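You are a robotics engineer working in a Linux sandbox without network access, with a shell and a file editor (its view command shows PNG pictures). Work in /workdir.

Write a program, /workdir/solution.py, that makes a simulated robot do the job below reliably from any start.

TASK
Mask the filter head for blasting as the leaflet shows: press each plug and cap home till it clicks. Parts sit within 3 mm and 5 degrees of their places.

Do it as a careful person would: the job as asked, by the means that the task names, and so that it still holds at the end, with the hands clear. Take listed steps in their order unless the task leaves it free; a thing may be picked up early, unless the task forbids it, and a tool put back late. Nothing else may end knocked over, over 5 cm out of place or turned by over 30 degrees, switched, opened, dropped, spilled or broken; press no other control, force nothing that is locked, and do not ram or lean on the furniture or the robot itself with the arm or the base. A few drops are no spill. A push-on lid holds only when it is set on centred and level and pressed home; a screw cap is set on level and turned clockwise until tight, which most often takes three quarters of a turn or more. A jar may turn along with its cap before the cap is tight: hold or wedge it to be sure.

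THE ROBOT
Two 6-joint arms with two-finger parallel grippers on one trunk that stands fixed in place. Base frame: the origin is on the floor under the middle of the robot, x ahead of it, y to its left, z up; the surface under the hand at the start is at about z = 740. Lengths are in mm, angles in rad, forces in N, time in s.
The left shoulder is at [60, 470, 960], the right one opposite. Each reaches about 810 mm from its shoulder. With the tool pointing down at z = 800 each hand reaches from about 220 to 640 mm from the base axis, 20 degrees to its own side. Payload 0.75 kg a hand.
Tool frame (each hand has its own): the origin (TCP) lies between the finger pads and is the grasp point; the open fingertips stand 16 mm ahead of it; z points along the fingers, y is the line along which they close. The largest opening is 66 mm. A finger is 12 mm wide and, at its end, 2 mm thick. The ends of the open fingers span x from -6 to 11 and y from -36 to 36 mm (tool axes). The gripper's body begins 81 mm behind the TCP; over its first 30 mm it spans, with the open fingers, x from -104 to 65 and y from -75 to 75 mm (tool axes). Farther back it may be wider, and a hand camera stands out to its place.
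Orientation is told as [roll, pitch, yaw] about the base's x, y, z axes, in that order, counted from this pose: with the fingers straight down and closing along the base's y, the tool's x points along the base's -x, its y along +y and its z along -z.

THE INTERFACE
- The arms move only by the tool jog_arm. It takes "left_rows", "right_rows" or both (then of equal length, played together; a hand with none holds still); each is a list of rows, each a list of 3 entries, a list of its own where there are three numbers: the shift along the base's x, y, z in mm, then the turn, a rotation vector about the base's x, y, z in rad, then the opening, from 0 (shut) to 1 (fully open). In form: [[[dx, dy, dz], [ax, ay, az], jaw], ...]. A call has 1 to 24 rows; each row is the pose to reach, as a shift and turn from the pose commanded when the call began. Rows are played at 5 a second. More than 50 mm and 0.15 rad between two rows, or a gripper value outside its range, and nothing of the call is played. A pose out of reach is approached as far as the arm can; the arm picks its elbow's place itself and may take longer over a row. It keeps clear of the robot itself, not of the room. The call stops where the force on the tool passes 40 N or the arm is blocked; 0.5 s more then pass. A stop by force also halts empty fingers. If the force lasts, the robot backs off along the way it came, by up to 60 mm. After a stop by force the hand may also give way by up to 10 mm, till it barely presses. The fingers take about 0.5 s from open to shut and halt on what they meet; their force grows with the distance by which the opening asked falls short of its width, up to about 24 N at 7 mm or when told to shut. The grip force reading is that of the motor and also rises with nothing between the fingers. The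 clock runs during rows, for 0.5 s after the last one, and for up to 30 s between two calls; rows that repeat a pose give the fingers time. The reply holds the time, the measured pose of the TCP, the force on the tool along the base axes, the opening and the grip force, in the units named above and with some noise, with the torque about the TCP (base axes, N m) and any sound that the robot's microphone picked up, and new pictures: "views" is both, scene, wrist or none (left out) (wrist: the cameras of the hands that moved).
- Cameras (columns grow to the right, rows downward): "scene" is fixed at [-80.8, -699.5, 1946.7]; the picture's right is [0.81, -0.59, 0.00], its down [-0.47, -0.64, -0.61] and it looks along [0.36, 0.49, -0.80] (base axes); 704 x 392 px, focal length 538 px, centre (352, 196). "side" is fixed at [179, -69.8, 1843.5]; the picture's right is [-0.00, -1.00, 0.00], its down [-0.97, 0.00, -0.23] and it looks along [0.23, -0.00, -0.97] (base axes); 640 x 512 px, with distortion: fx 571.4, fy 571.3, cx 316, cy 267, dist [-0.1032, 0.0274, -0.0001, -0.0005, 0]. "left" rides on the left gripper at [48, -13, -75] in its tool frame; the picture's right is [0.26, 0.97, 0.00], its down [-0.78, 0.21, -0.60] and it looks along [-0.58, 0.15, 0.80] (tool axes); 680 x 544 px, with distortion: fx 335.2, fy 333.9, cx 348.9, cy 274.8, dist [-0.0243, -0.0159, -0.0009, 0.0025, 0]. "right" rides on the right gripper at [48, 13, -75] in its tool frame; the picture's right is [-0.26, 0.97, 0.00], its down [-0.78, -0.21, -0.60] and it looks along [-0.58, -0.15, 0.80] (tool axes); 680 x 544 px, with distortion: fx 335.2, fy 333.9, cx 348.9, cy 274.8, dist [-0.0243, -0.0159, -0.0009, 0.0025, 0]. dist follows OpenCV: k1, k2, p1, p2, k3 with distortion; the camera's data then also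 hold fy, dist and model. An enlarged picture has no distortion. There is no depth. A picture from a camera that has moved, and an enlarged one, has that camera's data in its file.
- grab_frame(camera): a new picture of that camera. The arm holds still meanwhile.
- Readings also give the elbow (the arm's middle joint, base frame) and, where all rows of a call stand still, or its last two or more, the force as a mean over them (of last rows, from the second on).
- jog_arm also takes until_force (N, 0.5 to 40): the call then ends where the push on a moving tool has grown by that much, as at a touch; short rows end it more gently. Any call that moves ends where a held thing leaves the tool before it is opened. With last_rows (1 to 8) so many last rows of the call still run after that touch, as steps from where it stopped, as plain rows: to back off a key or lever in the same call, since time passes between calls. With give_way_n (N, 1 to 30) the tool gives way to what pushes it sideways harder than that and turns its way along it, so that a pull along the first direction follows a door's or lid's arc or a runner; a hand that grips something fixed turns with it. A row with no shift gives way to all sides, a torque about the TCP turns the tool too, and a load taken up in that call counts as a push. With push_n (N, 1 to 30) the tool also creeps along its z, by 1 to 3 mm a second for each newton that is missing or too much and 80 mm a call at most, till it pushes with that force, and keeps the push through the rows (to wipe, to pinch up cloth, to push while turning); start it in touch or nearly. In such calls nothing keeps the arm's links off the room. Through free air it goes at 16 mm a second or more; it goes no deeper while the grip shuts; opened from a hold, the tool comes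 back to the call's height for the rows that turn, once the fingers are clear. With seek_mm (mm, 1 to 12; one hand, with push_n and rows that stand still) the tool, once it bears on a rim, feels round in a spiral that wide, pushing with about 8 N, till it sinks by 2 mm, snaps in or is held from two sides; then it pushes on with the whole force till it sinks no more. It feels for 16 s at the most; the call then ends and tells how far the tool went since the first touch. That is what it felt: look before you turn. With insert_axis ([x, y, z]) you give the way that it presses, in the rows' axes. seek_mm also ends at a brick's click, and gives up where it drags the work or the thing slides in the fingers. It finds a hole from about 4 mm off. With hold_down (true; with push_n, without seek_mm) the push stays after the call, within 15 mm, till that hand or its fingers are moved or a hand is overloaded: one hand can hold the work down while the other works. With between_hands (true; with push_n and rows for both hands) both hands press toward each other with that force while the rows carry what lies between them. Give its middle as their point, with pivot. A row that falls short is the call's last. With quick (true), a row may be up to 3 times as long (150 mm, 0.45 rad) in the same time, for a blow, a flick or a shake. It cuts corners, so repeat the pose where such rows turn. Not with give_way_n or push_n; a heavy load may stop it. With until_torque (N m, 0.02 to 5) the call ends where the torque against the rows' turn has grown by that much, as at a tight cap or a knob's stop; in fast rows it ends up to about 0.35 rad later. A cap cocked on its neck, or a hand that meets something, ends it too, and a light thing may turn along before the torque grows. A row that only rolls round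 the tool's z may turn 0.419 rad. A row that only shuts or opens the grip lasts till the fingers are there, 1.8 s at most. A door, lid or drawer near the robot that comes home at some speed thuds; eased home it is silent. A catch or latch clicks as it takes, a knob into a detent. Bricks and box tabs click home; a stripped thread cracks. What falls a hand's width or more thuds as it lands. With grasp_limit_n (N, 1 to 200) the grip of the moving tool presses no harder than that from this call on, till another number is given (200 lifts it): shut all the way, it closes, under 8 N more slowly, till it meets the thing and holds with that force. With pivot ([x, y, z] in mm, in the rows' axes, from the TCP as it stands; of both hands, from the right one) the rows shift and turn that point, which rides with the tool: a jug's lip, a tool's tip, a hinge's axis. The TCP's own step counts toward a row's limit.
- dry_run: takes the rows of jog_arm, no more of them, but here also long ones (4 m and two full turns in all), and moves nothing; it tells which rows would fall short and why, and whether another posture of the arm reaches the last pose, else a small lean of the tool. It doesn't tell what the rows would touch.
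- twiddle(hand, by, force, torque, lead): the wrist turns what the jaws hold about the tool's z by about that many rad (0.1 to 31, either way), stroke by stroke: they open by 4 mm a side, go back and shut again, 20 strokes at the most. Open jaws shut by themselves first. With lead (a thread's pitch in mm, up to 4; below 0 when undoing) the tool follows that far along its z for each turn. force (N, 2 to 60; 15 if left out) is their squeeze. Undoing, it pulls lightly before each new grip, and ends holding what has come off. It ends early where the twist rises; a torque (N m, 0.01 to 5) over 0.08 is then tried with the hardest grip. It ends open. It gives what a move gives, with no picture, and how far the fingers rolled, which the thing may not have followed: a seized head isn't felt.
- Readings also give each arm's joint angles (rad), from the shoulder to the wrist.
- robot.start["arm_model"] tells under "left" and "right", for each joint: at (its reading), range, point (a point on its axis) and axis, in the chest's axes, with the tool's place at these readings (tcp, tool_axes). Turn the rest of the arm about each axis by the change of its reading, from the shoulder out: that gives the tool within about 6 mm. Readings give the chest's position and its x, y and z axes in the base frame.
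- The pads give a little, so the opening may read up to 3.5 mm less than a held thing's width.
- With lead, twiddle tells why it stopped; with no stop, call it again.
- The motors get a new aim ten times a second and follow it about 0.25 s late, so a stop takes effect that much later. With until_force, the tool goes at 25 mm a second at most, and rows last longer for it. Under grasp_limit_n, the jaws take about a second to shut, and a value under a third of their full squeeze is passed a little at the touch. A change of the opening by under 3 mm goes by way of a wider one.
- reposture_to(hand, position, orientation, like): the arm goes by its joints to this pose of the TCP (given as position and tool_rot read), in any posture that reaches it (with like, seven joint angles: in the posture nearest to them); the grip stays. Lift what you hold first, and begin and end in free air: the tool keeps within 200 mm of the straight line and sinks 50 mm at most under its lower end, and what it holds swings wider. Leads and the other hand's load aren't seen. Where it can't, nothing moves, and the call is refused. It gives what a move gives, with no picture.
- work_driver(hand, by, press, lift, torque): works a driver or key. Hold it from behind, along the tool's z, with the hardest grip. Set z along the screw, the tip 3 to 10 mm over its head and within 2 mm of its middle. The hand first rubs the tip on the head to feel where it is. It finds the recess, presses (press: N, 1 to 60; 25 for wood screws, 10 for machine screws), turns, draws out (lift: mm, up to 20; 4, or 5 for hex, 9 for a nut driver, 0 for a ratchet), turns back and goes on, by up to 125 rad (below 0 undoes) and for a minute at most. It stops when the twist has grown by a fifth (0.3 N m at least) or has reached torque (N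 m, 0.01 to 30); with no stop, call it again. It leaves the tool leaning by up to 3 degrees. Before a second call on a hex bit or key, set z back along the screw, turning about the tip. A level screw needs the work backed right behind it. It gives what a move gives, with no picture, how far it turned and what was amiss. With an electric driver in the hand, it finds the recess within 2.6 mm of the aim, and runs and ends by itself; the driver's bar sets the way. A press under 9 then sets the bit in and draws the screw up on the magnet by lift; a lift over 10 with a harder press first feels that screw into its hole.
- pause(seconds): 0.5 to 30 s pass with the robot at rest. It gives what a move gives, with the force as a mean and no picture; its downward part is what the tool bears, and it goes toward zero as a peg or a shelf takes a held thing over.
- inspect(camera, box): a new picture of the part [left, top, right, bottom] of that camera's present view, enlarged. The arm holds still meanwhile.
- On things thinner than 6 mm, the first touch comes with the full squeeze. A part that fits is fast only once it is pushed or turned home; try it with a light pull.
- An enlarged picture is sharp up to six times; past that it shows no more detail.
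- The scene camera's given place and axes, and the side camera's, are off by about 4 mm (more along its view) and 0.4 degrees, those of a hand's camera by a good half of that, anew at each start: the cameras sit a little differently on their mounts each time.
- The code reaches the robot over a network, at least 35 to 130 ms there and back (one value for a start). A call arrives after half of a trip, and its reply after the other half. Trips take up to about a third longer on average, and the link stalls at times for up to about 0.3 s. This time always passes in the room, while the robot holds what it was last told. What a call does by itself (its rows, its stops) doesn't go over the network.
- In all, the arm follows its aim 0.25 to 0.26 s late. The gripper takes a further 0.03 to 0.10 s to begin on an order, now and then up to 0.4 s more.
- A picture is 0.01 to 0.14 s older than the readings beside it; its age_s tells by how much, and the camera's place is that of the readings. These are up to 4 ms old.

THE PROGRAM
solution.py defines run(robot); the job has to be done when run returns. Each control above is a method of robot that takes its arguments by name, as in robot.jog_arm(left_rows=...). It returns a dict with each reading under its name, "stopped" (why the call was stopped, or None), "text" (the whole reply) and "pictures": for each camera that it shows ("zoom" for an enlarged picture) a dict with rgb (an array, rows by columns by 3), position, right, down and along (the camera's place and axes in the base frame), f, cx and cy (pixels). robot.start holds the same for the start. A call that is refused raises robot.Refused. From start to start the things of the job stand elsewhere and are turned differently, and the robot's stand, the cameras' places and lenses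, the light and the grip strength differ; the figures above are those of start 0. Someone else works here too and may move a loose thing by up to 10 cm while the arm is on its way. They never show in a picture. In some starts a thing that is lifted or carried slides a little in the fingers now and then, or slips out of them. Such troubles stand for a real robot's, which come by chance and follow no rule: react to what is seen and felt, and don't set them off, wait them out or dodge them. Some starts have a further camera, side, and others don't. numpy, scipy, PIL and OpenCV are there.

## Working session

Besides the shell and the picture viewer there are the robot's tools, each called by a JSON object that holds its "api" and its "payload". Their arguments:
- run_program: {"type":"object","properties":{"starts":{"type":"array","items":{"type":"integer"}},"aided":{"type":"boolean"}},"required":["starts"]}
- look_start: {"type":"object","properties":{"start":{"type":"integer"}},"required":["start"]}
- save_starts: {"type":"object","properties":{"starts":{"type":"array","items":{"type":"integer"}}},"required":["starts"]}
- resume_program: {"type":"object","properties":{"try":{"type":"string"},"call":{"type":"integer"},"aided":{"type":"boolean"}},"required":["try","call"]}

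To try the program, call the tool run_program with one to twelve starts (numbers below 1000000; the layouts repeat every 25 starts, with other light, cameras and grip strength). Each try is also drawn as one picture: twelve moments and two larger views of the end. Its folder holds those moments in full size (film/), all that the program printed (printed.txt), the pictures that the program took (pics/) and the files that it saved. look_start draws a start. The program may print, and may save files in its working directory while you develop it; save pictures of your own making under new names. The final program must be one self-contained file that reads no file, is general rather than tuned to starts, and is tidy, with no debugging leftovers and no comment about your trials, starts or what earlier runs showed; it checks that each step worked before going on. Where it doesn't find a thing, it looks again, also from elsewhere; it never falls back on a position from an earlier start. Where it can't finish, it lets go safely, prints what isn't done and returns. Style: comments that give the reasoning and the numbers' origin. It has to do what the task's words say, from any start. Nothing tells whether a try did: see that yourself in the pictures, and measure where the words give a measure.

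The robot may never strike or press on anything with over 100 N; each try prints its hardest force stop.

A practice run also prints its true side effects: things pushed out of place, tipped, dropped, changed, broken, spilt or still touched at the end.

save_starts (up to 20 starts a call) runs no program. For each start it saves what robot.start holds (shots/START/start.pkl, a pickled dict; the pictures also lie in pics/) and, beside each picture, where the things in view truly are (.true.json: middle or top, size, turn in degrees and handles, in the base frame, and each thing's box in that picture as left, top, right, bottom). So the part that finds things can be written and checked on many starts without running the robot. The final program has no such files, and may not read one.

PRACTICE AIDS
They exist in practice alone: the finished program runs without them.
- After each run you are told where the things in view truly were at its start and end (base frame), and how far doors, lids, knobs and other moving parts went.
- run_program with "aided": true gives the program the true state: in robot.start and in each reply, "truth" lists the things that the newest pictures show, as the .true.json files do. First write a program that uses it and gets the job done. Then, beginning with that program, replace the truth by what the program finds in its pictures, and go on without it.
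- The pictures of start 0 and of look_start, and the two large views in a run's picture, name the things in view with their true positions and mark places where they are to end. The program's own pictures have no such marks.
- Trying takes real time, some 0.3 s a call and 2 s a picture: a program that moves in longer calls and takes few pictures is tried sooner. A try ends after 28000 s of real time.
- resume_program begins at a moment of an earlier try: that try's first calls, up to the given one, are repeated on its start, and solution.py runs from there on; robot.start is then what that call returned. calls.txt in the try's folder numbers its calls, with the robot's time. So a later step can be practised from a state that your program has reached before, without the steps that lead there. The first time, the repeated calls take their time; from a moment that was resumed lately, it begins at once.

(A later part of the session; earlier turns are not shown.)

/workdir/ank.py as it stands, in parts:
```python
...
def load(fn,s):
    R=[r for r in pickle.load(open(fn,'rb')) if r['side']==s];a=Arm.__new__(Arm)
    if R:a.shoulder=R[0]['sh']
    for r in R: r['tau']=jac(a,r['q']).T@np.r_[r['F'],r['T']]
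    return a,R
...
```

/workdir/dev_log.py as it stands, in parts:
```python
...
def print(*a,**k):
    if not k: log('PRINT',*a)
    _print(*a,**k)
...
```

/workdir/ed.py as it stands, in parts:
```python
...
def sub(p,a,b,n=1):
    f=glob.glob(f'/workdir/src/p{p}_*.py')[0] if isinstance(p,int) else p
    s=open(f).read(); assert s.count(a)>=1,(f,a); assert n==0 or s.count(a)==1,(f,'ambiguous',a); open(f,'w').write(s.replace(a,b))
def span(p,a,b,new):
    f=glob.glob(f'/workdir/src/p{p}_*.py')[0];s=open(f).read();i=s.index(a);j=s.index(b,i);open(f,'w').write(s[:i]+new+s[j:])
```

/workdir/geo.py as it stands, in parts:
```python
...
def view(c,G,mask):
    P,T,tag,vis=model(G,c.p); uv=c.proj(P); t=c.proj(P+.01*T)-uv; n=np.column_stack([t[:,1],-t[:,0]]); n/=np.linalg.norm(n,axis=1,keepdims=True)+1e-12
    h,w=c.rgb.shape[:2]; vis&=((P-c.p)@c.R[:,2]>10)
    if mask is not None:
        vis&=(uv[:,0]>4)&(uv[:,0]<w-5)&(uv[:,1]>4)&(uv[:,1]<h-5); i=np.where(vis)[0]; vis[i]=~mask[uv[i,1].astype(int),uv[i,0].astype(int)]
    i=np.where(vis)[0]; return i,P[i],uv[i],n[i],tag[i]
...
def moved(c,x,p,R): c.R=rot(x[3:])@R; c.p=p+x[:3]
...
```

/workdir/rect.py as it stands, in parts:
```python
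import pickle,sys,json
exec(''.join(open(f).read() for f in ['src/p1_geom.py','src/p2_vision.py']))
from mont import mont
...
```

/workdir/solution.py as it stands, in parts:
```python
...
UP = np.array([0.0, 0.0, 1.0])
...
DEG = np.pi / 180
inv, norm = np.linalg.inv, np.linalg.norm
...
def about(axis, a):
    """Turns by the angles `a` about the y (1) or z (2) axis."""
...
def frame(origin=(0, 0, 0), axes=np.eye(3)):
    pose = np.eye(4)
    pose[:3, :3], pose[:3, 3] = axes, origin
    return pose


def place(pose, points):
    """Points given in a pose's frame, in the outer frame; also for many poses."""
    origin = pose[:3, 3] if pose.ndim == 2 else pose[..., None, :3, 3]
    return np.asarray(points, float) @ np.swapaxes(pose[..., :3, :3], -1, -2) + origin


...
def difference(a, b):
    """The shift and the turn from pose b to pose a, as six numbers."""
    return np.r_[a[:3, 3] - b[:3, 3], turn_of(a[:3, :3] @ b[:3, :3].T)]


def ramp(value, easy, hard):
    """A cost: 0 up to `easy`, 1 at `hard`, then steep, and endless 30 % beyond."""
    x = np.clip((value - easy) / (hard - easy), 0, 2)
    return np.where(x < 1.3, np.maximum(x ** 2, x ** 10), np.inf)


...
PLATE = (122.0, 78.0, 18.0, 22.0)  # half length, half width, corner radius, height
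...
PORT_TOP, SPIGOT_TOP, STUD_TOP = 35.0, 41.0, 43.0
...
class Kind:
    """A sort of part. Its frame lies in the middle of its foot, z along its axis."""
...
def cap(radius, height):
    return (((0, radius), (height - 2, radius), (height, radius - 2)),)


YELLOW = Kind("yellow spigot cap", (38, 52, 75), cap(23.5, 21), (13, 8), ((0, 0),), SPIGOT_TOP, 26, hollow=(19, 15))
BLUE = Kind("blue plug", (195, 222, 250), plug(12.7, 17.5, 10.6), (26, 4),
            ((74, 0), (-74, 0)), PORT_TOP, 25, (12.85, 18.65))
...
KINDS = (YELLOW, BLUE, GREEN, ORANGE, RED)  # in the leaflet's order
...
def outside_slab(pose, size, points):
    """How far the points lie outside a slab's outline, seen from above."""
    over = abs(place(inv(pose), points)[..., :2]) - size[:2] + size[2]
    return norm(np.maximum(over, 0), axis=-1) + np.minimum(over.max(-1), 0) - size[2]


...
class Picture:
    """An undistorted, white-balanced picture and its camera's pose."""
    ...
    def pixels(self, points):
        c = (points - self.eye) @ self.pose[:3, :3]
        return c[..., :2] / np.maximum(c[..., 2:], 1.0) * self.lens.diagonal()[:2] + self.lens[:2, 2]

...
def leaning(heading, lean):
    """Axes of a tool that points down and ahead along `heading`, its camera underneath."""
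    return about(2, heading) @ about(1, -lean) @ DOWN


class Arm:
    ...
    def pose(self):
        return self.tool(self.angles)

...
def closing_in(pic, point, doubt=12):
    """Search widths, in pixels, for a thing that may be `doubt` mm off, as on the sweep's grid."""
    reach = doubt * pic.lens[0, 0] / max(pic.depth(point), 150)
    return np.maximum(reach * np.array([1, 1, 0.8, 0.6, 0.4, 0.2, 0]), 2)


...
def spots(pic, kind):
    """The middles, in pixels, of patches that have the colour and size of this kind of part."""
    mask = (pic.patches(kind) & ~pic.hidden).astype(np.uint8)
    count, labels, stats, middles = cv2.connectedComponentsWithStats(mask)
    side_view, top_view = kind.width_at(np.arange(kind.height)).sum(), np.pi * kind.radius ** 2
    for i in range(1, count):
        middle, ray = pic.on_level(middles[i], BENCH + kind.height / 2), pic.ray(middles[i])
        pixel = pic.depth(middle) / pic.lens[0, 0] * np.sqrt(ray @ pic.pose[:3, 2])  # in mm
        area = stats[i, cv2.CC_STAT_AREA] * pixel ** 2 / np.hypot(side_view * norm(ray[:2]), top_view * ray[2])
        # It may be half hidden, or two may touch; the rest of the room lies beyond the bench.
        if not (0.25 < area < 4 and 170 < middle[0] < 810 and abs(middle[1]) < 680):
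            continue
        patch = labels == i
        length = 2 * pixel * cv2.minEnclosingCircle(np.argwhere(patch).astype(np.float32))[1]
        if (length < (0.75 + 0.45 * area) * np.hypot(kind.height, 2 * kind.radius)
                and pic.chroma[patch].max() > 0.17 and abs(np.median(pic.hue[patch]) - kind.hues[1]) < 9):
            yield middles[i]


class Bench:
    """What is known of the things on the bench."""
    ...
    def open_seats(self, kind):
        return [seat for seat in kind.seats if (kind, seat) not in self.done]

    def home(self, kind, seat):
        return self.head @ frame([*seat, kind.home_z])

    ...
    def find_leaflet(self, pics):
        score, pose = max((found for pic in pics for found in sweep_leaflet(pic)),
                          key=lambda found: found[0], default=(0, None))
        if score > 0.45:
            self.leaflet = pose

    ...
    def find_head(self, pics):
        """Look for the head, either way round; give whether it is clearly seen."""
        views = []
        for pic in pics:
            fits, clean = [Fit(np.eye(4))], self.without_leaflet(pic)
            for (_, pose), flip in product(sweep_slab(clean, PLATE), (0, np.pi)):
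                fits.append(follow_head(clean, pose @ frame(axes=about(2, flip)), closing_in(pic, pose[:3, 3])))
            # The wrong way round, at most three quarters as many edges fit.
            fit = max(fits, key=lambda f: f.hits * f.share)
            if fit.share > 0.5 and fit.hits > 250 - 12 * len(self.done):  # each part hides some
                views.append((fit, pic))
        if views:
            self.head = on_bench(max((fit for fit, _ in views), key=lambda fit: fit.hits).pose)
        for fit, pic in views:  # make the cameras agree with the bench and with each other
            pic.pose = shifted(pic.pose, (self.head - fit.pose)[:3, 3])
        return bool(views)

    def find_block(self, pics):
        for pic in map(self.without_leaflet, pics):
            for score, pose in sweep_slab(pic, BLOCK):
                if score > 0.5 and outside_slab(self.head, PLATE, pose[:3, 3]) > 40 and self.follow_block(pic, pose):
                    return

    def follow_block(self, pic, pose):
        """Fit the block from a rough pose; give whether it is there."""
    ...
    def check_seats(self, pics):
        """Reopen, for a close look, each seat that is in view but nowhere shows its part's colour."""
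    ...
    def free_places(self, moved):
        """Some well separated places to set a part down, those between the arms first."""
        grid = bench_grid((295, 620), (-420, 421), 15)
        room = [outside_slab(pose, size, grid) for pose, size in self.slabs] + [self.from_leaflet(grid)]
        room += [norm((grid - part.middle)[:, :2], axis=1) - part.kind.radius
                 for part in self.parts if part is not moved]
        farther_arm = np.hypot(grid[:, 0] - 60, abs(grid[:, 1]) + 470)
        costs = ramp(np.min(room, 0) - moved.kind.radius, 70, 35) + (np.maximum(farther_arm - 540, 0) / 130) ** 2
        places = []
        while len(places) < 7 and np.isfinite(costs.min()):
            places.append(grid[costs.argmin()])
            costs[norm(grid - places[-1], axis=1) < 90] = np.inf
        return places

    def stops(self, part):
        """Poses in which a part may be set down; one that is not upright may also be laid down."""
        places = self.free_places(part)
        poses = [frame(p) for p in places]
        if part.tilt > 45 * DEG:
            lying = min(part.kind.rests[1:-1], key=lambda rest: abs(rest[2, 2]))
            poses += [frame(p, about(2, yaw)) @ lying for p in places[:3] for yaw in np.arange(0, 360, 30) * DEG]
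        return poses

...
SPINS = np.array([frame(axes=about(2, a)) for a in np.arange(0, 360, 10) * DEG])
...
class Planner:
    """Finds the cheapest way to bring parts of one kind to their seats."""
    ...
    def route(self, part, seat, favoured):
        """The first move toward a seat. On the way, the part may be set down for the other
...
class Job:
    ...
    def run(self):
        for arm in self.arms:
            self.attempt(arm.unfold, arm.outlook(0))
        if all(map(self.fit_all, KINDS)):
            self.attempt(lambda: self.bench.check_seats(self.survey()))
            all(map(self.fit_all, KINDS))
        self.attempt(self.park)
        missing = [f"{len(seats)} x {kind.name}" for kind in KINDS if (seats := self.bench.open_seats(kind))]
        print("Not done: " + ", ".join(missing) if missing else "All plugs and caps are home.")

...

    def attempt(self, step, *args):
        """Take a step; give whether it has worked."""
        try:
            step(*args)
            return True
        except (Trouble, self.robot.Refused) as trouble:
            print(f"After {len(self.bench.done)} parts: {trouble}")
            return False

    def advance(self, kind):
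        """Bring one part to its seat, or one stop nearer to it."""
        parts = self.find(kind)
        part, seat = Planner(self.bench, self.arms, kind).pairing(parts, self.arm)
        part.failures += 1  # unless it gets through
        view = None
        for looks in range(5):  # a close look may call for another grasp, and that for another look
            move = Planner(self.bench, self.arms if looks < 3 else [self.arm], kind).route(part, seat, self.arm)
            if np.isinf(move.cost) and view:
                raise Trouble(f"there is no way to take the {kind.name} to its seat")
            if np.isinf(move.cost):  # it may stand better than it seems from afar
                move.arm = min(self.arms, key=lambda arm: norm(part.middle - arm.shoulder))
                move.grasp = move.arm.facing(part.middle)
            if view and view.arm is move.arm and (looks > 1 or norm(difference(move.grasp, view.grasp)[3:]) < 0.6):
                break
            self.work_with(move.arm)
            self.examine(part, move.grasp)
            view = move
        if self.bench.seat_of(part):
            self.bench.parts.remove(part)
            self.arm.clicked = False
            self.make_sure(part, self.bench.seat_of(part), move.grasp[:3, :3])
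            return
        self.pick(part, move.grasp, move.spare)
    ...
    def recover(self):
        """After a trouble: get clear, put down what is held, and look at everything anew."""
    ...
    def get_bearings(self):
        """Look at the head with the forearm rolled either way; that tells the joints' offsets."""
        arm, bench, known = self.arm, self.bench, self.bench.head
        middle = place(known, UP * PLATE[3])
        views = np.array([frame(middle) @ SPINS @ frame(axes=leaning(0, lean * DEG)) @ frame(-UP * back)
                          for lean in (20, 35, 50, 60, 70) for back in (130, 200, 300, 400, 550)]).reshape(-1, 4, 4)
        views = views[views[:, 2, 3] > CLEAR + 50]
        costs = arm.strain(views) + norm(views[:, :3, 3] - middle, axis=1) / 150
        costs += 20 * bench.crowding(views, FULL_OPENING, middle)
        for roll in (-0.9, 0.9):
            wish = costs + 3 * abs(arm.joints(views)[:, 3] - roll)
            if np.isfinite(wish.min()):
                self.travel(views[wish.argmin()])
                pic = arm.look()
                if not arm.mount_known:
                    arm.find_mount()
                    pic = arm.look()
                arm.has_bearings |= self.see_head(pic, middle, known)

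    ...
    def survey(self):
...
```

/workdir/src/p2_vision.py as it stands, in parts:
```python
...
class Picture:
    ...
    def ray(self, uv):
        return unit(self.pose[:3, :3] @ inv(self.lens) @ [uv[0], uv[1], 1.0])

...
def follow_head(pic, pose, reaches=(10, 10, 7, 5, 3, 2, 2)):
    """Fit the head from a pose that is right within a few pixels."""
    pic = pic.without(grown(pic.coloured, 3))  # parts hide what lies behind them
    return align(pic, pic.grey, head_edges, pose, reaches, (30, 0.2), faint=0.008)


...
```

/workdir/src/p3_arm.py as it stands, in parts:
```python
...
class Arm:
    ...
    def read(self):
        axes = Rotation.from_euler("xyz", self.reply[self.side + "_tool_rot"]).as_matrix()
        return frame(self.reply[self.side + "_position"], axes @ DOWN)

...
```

```bash
cd /workdir && cat ed.py && cat src/p*.py > /tmp/s.py && (python3 -m pyflakes /tmp/s.py || true); (python3 -m pycodestyle --max-line-length=120 /tmp/s.py || true) | head; awk 'length>110{print FILENAME": "FNR": "length}' src/p*.py; python3 - <<'E'
import ast,collections,re
src=open('/tmp/s.py').read()
t=ast.parse(src)
defs=[]
for n in ast.walk(t):
    if isinstance(n,(ast.FunctionDef,ast.ClassDef)): defs.append(n.name)
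for n in t.body:
    if isinstance(n,ast.Assign):
        for x in ast.walk(n):
            if isinstance(x,ast.Name) and isinstance(x.ctx,ast.Store): defs.append(x.id)
    if isinstance(n,(ast.Import,ast.ImportFrom)):
        defs+= [a.asname or a.name for a in n.names]
use=collections.Counter()
for n in ast.walk(t):
    if isinstance(n,ast.Name) and isinstance(n.ctx,ast.Load): use[n.id]+=1
    if isinstance(n,ast.Attribute) and isinstance(n.ctx,ast.Load): use[n.attr]+=1
print('unused',[d for d in defs if not use[d]])
# attributes stored, never loaded
print('attrs',{n.attr for n in ast.walk(t) if isinstance(n,ast.Attribute) and isinstance(n.ctx,ast.Store) and not use[n.attr]})
# locals / args unused
for f in ast.walk(t):
    if isinstance(f,ast.FunctionDef):
        st={n.id for n in ast.walk(f) if isinstance(n,ast.Name) and isinstance(n.ctx,ast.Store)}|{a.arg for a in f.args.args}
        ld={n.id for n in ast.walk(f) if isinstance(n,ast.Name) and isinstance(n.ctx,ast.Load)}
        u=st-ld-{'_','self'}
        if u: print(f.name,u)
E
grep -n -i -E "start [0-9]|trial|debug|truth|TODO|earlier run|open\(|pickle" /tmp/s.py
```

```text
import glob
def sub(p,a,b,n=1):
    f=glob.glob(f'/workdir/src/p{p}_*.py')[0] if isinstance(p,int) else p
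    s=open(f).read(); assert s.count(a)>=1,(f,a); assert n==0 or s.count(a)==1,(f,'ambiguous',a); open(f,'w').write(s.replace(a,b))
def span(p,a,b,new):
    f=glob.glob(f'/workdir/src/p{p}_*.py')[0];s=open(f).read();i=s.index(a);j=s.index(b,i);open(f,'w').write(s[:i]+new+s[j:])
src/p1_geom.py: 170: 116
src/p4_survey.py: 72: 111
src/p4_survey.py: 146: 112
src/p4_survey.py: 160: 117
src/p4_survey.py: 252: 113
src/p4_survey.py: 265: 113
src/p6_job.py: 54: 112
src/p6_job.py: 60: 115
src/p6_job.py: 147: 116
unused ['__init__', '__init__', '__init__', '__init__', '__init__']
attrs set()
501:            trial = frame(pivot, turn(UP * yaw)) @ frame(-around) @ pose
502:            points, tangents, signed = head_edges(place(inv(trial), pic.eye))
503:            points = place(trial, points)
504:            across = unit(np.cross(tangents @ trial[:3, :3].T, points - pic.eye) @ pic.pose[:3, :2])
512:            tries.append((score, shifted(trial, (swing - np.eye(3)) @ (pivot - pic.eye))))
514:    fits = [follow_head(pic, trial, (16, 16, 12, 10, 8, 6, 4, 3, 2, 2)) for _, trial in tries[:5]]
1097:    def in_the_open(self, part):
1105:        if self.in_the_open(part) and abs(drop[2]) < 10 and angle(rest[:3, 2], part.pose[:3, 2]) < 10 * DEG:
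1632:        if part.tilt < 5 * DEG and abs(part.pose[2, 3] - BENCH) < 8 and self.bench.in_the_open(part):
python3.13: No module named pyflakes
python3.13: No module named pycodestyle
```

```bash
cd /workdir && cat stat.sh; cat dev_log.py; ls runs | tail -8; ls runs/033_start*/ | head -30
```

```text
for d in "$@"; do echo "== $d $(tail -1 $d/log.txt)"; grep -E "get_bearings|STOP|HEARD" $d/log.txt | cut -c1-170; echo "press: $(grep ' press ' $d/log.txt | awk '{printf "%s/%s%s ",$5,$7,($6=="True"?"":"!")}')"; done


import pickle,traceback,time
np.set_printoptions(precision=1,suppress=True,linewidth=250)
LOG=open('log.txt','w');N=[0]
def fmt(x):
    if isinstance(x,np.ndarray) and x.shape==(4,4): return '<%.1f %.1f %.1f t%.1f>'%(*x[:3,3],angle(x[:3,2],UP)/DEG)
    if isinstance(x,np.ndarray): return ' '.join(str(x).split()) if x.size<7 else '..'
    if isinstance(x,Fit): return 'Fit%s %d %.2f'%(fmt(x.pose),x.hits,x.share)
    if isinstance(x,Part): return x.kind.name[0]+fmt(x.pose)
    if isinstance(x,Kind): return x.name
    if isinstance(x,Arm): return x.side
    if isinstance(x,Move): return 'Move %.1f %s %s q%s -> %s %s'%(x.cost,x.arm.side,fmt(x.grasp),fmt(x.arm.joints(x.grasp)),x.goal and x.goal.seat,fmt(x.goal.pose) if x.goal else 'RESCUE')
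    if isinstance(x,(tuple,list)): return '('+' '.join(fmt(y) for y in x[:14])+')'
    if isinstance(x,(float,np.floating)): return '%.1f'%x
    return str(x) if isinstance(x,(str,int,bool,np.integer,np.bool_,type(None))) else '.'
def log(*a): print(N[0],*map(fmt,a),file=LOG,flush=True)
def wrap(owner,name,before=False,args=True,extra=None):
    f=owner[name] if isinstance(owner,dict) else getattr(owner,name)
    def g(*a,**k):
        if before: log('>',name,*(a[1:] if args else ()))
        r=f(*a,**k)
        if not before or extra: log(' ',name,*(a[1:] if args and not before else ()),'=',r,*(extra(*a) if extra else ()))
        return r
    if isinstance(owner,dict): owner[name]=g
    else: setattr(owner,name,g)
for n in('advance','unload','recover','set_down','fit','pick'): wrap(Job,n,True,n!='set_down')
wrap(Job,'survey',extra=lambda j,*a:('head',j.bench.head,'block',j.bench.block,'leaf',j.bench.leaflet,j.bench.parts))
wrap(Job,'scan',extra=lambda j,*a:(j.bench.parts,))
wrap(Job,'get_bearings',extra=lambda j,*a:(j.arm,j.arm.offsets/DEG,j.arm.mount_known,j.bench.head))
wrap(Job,'put',args=False,extra=lambda j,*a:(j.bench.parts[-1],))
wrap(Arm,'lower',args=False,extra=lambda a,p:((a.pose-p)[:3,3],))
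_grip=Arm.grip
def grip(a,o,**k):
    p=a.pose;_grip(a,o,**k);log('  grip',float(o),a.width,(a.pose-p)[:3,3])
Arm.grip=grip
wrap(Job,'see_load',extra=lambda j,*a:(j.held,j.arm.width))
wrap(Job,'press',args=False,extra=lambda j,at,foot,*a:(foot(),j.arm.clicked,PUSH[0]))
wrap(Planner,'route',args=False);wrap(Bench,'follow_block',args=False,extra=lambda b,pic,p:(p,b.block));wrap(globals(),'follow_part',args=False);wrap(Arm,'alight',args=False)
_al=Arm.alight
def alight(a,p):
    try: return _al(a,p)
    except Trouble: log('  MISS',(a.pose-p)[:3,3],(a.angles-a.joints(p))*1e3,a.joints(a.aim)*10);raise
Arm.alight=alight
HF=[None];PUSH=[0]
_fh=follow_head
def follow_head(*a):
    f=_fh(*a)
    if HF[0] is None or f.hits>HF[0].hits: HF[0]=f
    return f
def _hf(*a):
    f,HF[0]=HF[0],None;return f,
wrap(Job,'see_head',args=False,extra=_hf);wrap(Bench,'find_head',args=False,extra=_hf)
_gl=Arm.glide
def glide(self,poses,push=0.,*a):
    if push: PUSH[0]=push
    _gl(self,poses,push,*a)
Arm.glide=glide
class Spy:
    def __init__(s,r): s.r=r;s.start=r.start;s.Refused=r.Refused
    def __getattr__(s,n):
        def f(**k):
            N[0]+=1
            if N[0]>1150: raise KeyboardInterrupt
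            r=getattr(s.r,n)(**k)
            if r.get('stopped'): log('STOP',r['stopped'])
            if r.get('heard') and r['heard']!='snap': log('HEARD',str(r['heard']))
            return r
        return f
_print=print
def print(*a,**k):
    if not k: log('PRINT',*a)
    _print(*a,**k)
PICS=[]
_look=Arm.look
def look(self,*a):
    p=_look(self,*a);PICS.append((N[0],self.side,p.pose.copy(),self.pose,self.width));return p
Arm.look=look
_run=run
def run(robot):
    t=time.time()
    try: _run(Spy(robot))
    except KeyboardInterrupt: _print('cut off')
    except BaseException: log(traceback.format_exc());raise
    finally: pickle.dump(PICS,open('pics.pkl','wb'));log('real s',time.time()-t)
032_start3
032_start31
033_start10
033_start11
033_start17
033_start20
033_start3
033_start5
runs/033_start10/:
calls.txt
film
film.png
log.txt
pics
pics.pkl
printed.txt
solution.py
truths.pkl

runs/033_start11/:
calls.txt
film
film.png
log.txt
pics
pics.pkl
printed.txt
solution.py
truths.pkl

runs/033_start17/:
calls.txt
film
film.png
log.txt
pics
pics.pkl
printed.txt
```

```bash
cd /workdir && python3 - <<'E'
from ed import *
import re
sub(1,'''YELLOW = Kind("yellow spigot cap", (38, 52, 75), cap(23.5, 21), (13, 8), ((0, 0),), SPIGOT_TOP, 26, hollow=(19, 15))''',
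'''YELLOW = Kind("yellow spigot cap", (38, 52, 75), cap(23.5, 21), (13, 8),
              ((0, 0),), SPIGOT_TOP, 26, hollow=(19, 15))''')
s=open('src/p2_vision.py').read(); open('src/p2_vision.py','w').write(re.sub(r'\btrial\b','guess',s))
sub(4,'''        area = stats[i, cv2.CC_STAT_AREA] * pixel ** 2 / np.hypot(side_view * norm(ray[:2]), top_view * ray[2])
''','''        whole = np.hypot(side_view * norm(ray[:2]), top_view * ray[2])
        area = stats[i, cv2.CC_STAT_AREA] * pixel ** 2 / whole
''')
sub(4,'''                fits.append(follow_head(clean, pose @ frame(axes=about(2, flip)), closing_in(pic, pose[:3, 3])))
''','''                guess = pose @ frame(axes=about(2, flip))
                fits.append(follow_head(clean, guess, closing_in(pic, pose[:3, 3])))
''')
sub(4,'''                if score > 0.5 and outside_slab(self.head, PLATE, pose[:3, 3]) > 40 and self.follow_block(pic, pose):
''','''                beside_head = outside_slab(self.head, PLATE, pose[:3, 3]) > 40
                if score > 0.5 and beside_head and self.follow_block(pic, pose):
''')
sub(4,'''        costs = ramp(np.min(room, 0) - moved.kind.radius, 70, 35) + (np.maximum(farther_arm - 540, 0) / 130) ** 2
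''','''        costs = ramp(np.min(room, 0) - moved.kind.radius, 70, 35)
        costs += (np.maximum(farther_arm - 540, 0) / 130) ** 2
''')
sub(4,'''            poses += [frame(p, about(2, yaw)) @ lying for p in places[:3] for yaw in np.arange(0, 360, 30) * DEG]
''','''            poses += [frame(p, about(2, yaw * DEG)) @ lying for p in places[:3] for yaw in range(0, 360, 30)]
''')
span(6,'''        if all(map(self.fit_all, KINDS)):''','''    def attempt(''','''        if self.do_steps():  # then look the head over with the hands clear, and make good what is missing
            self.attempt(lambda: self.bench.check_seats(self.survey()))
            self.do_steps()
        self.attempt(self.park)
        missing = [f"{len(seats)} x {kind.name}" for kind in KINDS if (seats := self.bench.open_seats(kind))]
        print("Not done: " + ", ".join(missing) if missing else "All plugs and caps are home.")

    def do_steps(self):
        """Do the leaflet's steps, each only when the one before is done; give whether all are."""
        for kind in KINDS:
            for _ in range(6 + 4 * len(kind.seats)):  # a part that lies badly takes up to three moves
                if self.bench.open_seats(kind) and not self.attempt(self.advance, kind):
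                    self.recover()
            if self.bench.open_seats(kind):
                return False
        return True

''')
sub(6,'''            move = Planner(self.bench, self.arms if looks < 3 else [self.arm], kind).route(part, seat, self.arm)
''','''            arms = self.arms if looks < 3 else [self.arm]
            move = Planner(self.bench, arms, kind).route(part, seat, self.arm)
''')
sub(6,'''            if view and view.arm is move.arm and (looks > 1 or norm(difference(move.grasp, view.grasp)[3:]) < 0.6):
                break
''','''            same_arm = view and view.arm is move.arm
            if same_arm and (looks > 1 or norm(difference(move.grasp, view.grasp)[3:]) < 0.6):
                break
''')
sub(6,'''        views = np.array([frame(middle) @ SPINS @ frame(axes=leaning(0, lean * DEG)) @ frame(-UP * back)
                          for lean in (20, 35, 50, 60, 70) for back in (130, 200, 300, 400, 550)]).reshape(-1, 4, 4)
''','''        views = np.vstack([frame(middle) @ SPINS @ frame(axes=leaning(0, lean * DEG)) @ frame(-UP * back)
                           for lean in (20, 35, 50, 60, 70) for back in (130, 200, 300, 400, 550)])
''')
E
cat src/p*.py > solution.py && python3 -c "import ast;ast.parse(open('solution.py').read())" && awk 'length>110{print FNR": "length}' solution.py; grep -n -B3 -A2 "^# -------" solution.py | head -90; tail -c 60 solution.py | od -c | tail -3; ls shots/0 shots/0/pics
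```

```text
25-inv, norm = np.linalg.inv, np.linalg.norm
26-
27-
28:# ---------------------------------------------------------------- geometry
29-
30-def turn(vector):
--
98-    return np.column_stack([np.cos(a), np.sin(a), np.zeros(count)])
99-
100-
101:# ---------------------------------------------------------------- the things
102-# Sizes are measured in enlarged pictures. The head's frame lies on the bench under
103-# its spigot, x along its length, y toward the row of three ports.
--
247-    return np.vstack(points)
248-
249-
250:# ---------------------------------------------------------------- pictures
251-
252-def disc(radius):
--
353-        return cv2.GaussianBlur(np.where(grown(~mask, 2), graded, 1).astype(np.float32), (0, 0), 0.7)
354-
355-
356:# ---------------------------------------------------------------- laying models onto edges
357-
358-def find_edges(image, uv, across, signed, reach, faint):
--
428-    return lambda eye: (np.array(points), np.array(tangents), np.ones(len(points), bool))
429-
430-
431:# ---------------------------------------------------------------- seeing the head
432-
433-PLATE_OUTLINE = rounded_rectangle(*PLATE[:3], step=5)
--
516-    return max(fits, key=lambda fit: fit.hits)
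517-
518-
519:# ---------------------------------------------------------------- seeing a part
520-
521-def part_edges(kind):
--
622-    return follow_part(pic, kind, poses, (8, 0.2), weight=likelihood)
623-
624-
625:# ---------------------------------------------------------------- the arms
626-# Link lengths are those of robot.start["arm_model"]. Joints are listed as waist,
627-# shoulder, elbow, forearm roll, wrist pitch, wrist roll, with the right arm's signs.
--
908-    return [int(v) for v in (*low, *np.clip(uv.max(0), low + 40, size))]
909-
910-
911:# ---------------------------------------------------------------- seeing the bench from afar
912-
913-ON_BENCH = (12, 12, 0.1, 1e-4, 1e-4, 0.02)  # the spread of a thing that can only slide and turn
--
1218-    return np.hypot(np.maximum(beside, 0), np.maximum(above, 0)) + np.minimum(np.maximum(beside, above), 0)
1219-
1220-
1221:# ---------------------------------------------------------------- choosing grasps
1222-# A part keeps its slant in the fingers from pick to place, but it is round, so the
1223-# hand may stand anywhere about its axis at either end.
--
1334-
1335-
1336-
1337:# ---------------------------------------------------------------- the job
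1338-
1339-CLEAR = BENCH + 70  # a seated plug, the highest thing to pass over, stands 57 mm high
0000040   o   b   o   t   )   :  \n                   J   o   b   (   r
0000060   o   b   o   t   )   .   r   u   n   (   )  \n
0000074
shots/0:
pics
start.pkl

shots/0/pics:
000_left.json
000_left.png
000_left.true.json
000_right.json
000_right.png
000_right.true.json
000_scene.json
000_scene.png
000_scene.true.json
000_side.json
000_side.png
000_side.true.json
```

```bash
cd /workdir && sed -i '1{/^$/d}' src/p6_job.py && cat src/p*.py > solution.py && grep -n -B3 "the job$" solution.py && mkdir -p bak/src034 && cp src/* bak/src034/ && cat shots/0/pics/000_scene.true.json | head -c 1500; python3 - <<'E'
import json,cv2,numpy as np
tiles=[]
for s in range(25):
    j=json.load(open(f'shots/{s}/pics/000_scene.true.json'))
    items=j if isinstance(j,list) else j.get('things',j)
    im=cv2.imread(f'shots/{s}/pics/000_scene.png')
    for it in items:
        if 'leaflet' in it.get('name',''):
            l,t,r,b=[int(v) for v in it['box']]
            tiles.append(cv2.resize(im[max(t,0):b,max(l,0):r],(300,220),interpolation=cv2.INTER_CUBIC));break
print(len(tiles))
while len(tiles)%5: tiles.append(np.zeros_like(tiles[0]))
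cv2.imwrite('v/leaflets.png',np.vstack([np.hstack(tiles[i:i+5]) for i in range(0,len(tiles),5)]))
E
```

```text
1333-        return Move(costs.min(), self.arms[arm], tools[arm][grip], spare=SPARE / 2)
1334-
1335-
1336:# ---------------------------------------------------------------- the job
{"time_s": 0.0, "things": [{"name": "filter head", "centre": [455.0, -17.0, 761.0], "size": [244.0, 156.0, 43.0], "yaw": 171.0, "tilt": 0, "foot_top_z": [740.0, 783.0], "box": [338, 171, 414, 243]}, {"name": "yellow spigot cap", "centre": [586.0, -255.0, 750.0], "size": [47.0, 47.0, 21.0], "yaw": 173.0, "tilt": 0, "foot_top_z": [740.0, 761.0], "box": [448, 234, 468, 253]}, {"name": "blue masking plug", "centre": [548.0, 365.0, 756.0], "size": [35.0, 35.0, 32.0], "yaw": 63.0, "tilt": 0, "foot_top_z": [740.0, 772.0], "box": [308, 106, 319, 113]}, {"name": "blue masking plug", "centre": [360.0, 178.0, 756.0], "size": [35.0, 35.0, 32.0], "yaw": -175.0, "tilt": 0, "foot_top_z": [740.0, 772.0]}, {"name": "green masking plug", "centre": [377.0, 285.0, 756.0], "size": [25.0, 25.0, 32.0], "yaw": -27.0, "tilt": 0, "foot_top_z": [740.0, 772.0], "box": [276, 146, 285, 157]}, {"name": "green masking plug", "centre": [637.0, 336.0, 756.0], "size": [25.0, 25.0, 32.0], "yaw": -76.0, "tilt": 0, "foot_top_z": [740.0, 772.0], "box": [338, 101, 346, 111]}, {"name": "green masking plug", "centre": [673.0, 257.0, 756.0], "size": [25.0, 25.0, 32.0], "yaw": 12.0, "tilt": 0, "foot_top_z": [740.0, 772.0], "box": [362, 110, 370, 120]}, {"name": "orange masking plug", "centre": [619.0, -91.0, 756.0], "size": [19.0, 19.0, 32.0], "yaw": -23.0, "tilt": 0, "foot_top_z": [740.0, 772.0], "box": [423, 190, 430, 200]}, {"name": "orange masking plug", "centre": [670.0, 116.0, 756.0], "size": [19.0, 19.0, 32.0], 4
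```

```bash
cd /workdir && python3 - <<'E'
import json,cv2,numpy as np,pickle,sys
sys.path.insert(0,'.')
import solution as S
tiles=[]
for s in range(25):
    st=pickle.load(open(f'shots/{s}/start.pkl','rb'))
    pics=[S.Picture(st['pictures'][n]) for n in ('scene','side') if n in st['pictures']]
    b=S.Bench(); b.find_leaflet(pics)
    if b.leaflet is None: print(s,'none');continue
    c=S.place(b.leaflet,[[96,210,265],[96,-210,265],[0,-210,0],[0,210,0]])
    uv=pics[0].pixels(c).astype(np.float32)
    H=cv2.getPerspectiveTransform(uv,np.float32([[0,0],[330,0],[330,220],[0,220]]))
    tiles.append(cv2.warpPerspective(np.asarray(st['pictures']['scene']['rgb'],np.uint8)[...,::-1].copy(),H,(330,220),flags=cv2.INTER_CUBIC))
print(len(tiles))
while len(tiles)%5: tiles.append(np.zeros_like(tiles[0]))
cv2.imwrite('v/leaflets.png',np.vstack([np.hstack(tiles[i:i+5]) for i in range(0,len(tiles),5)]))
E
```

```text
25
```

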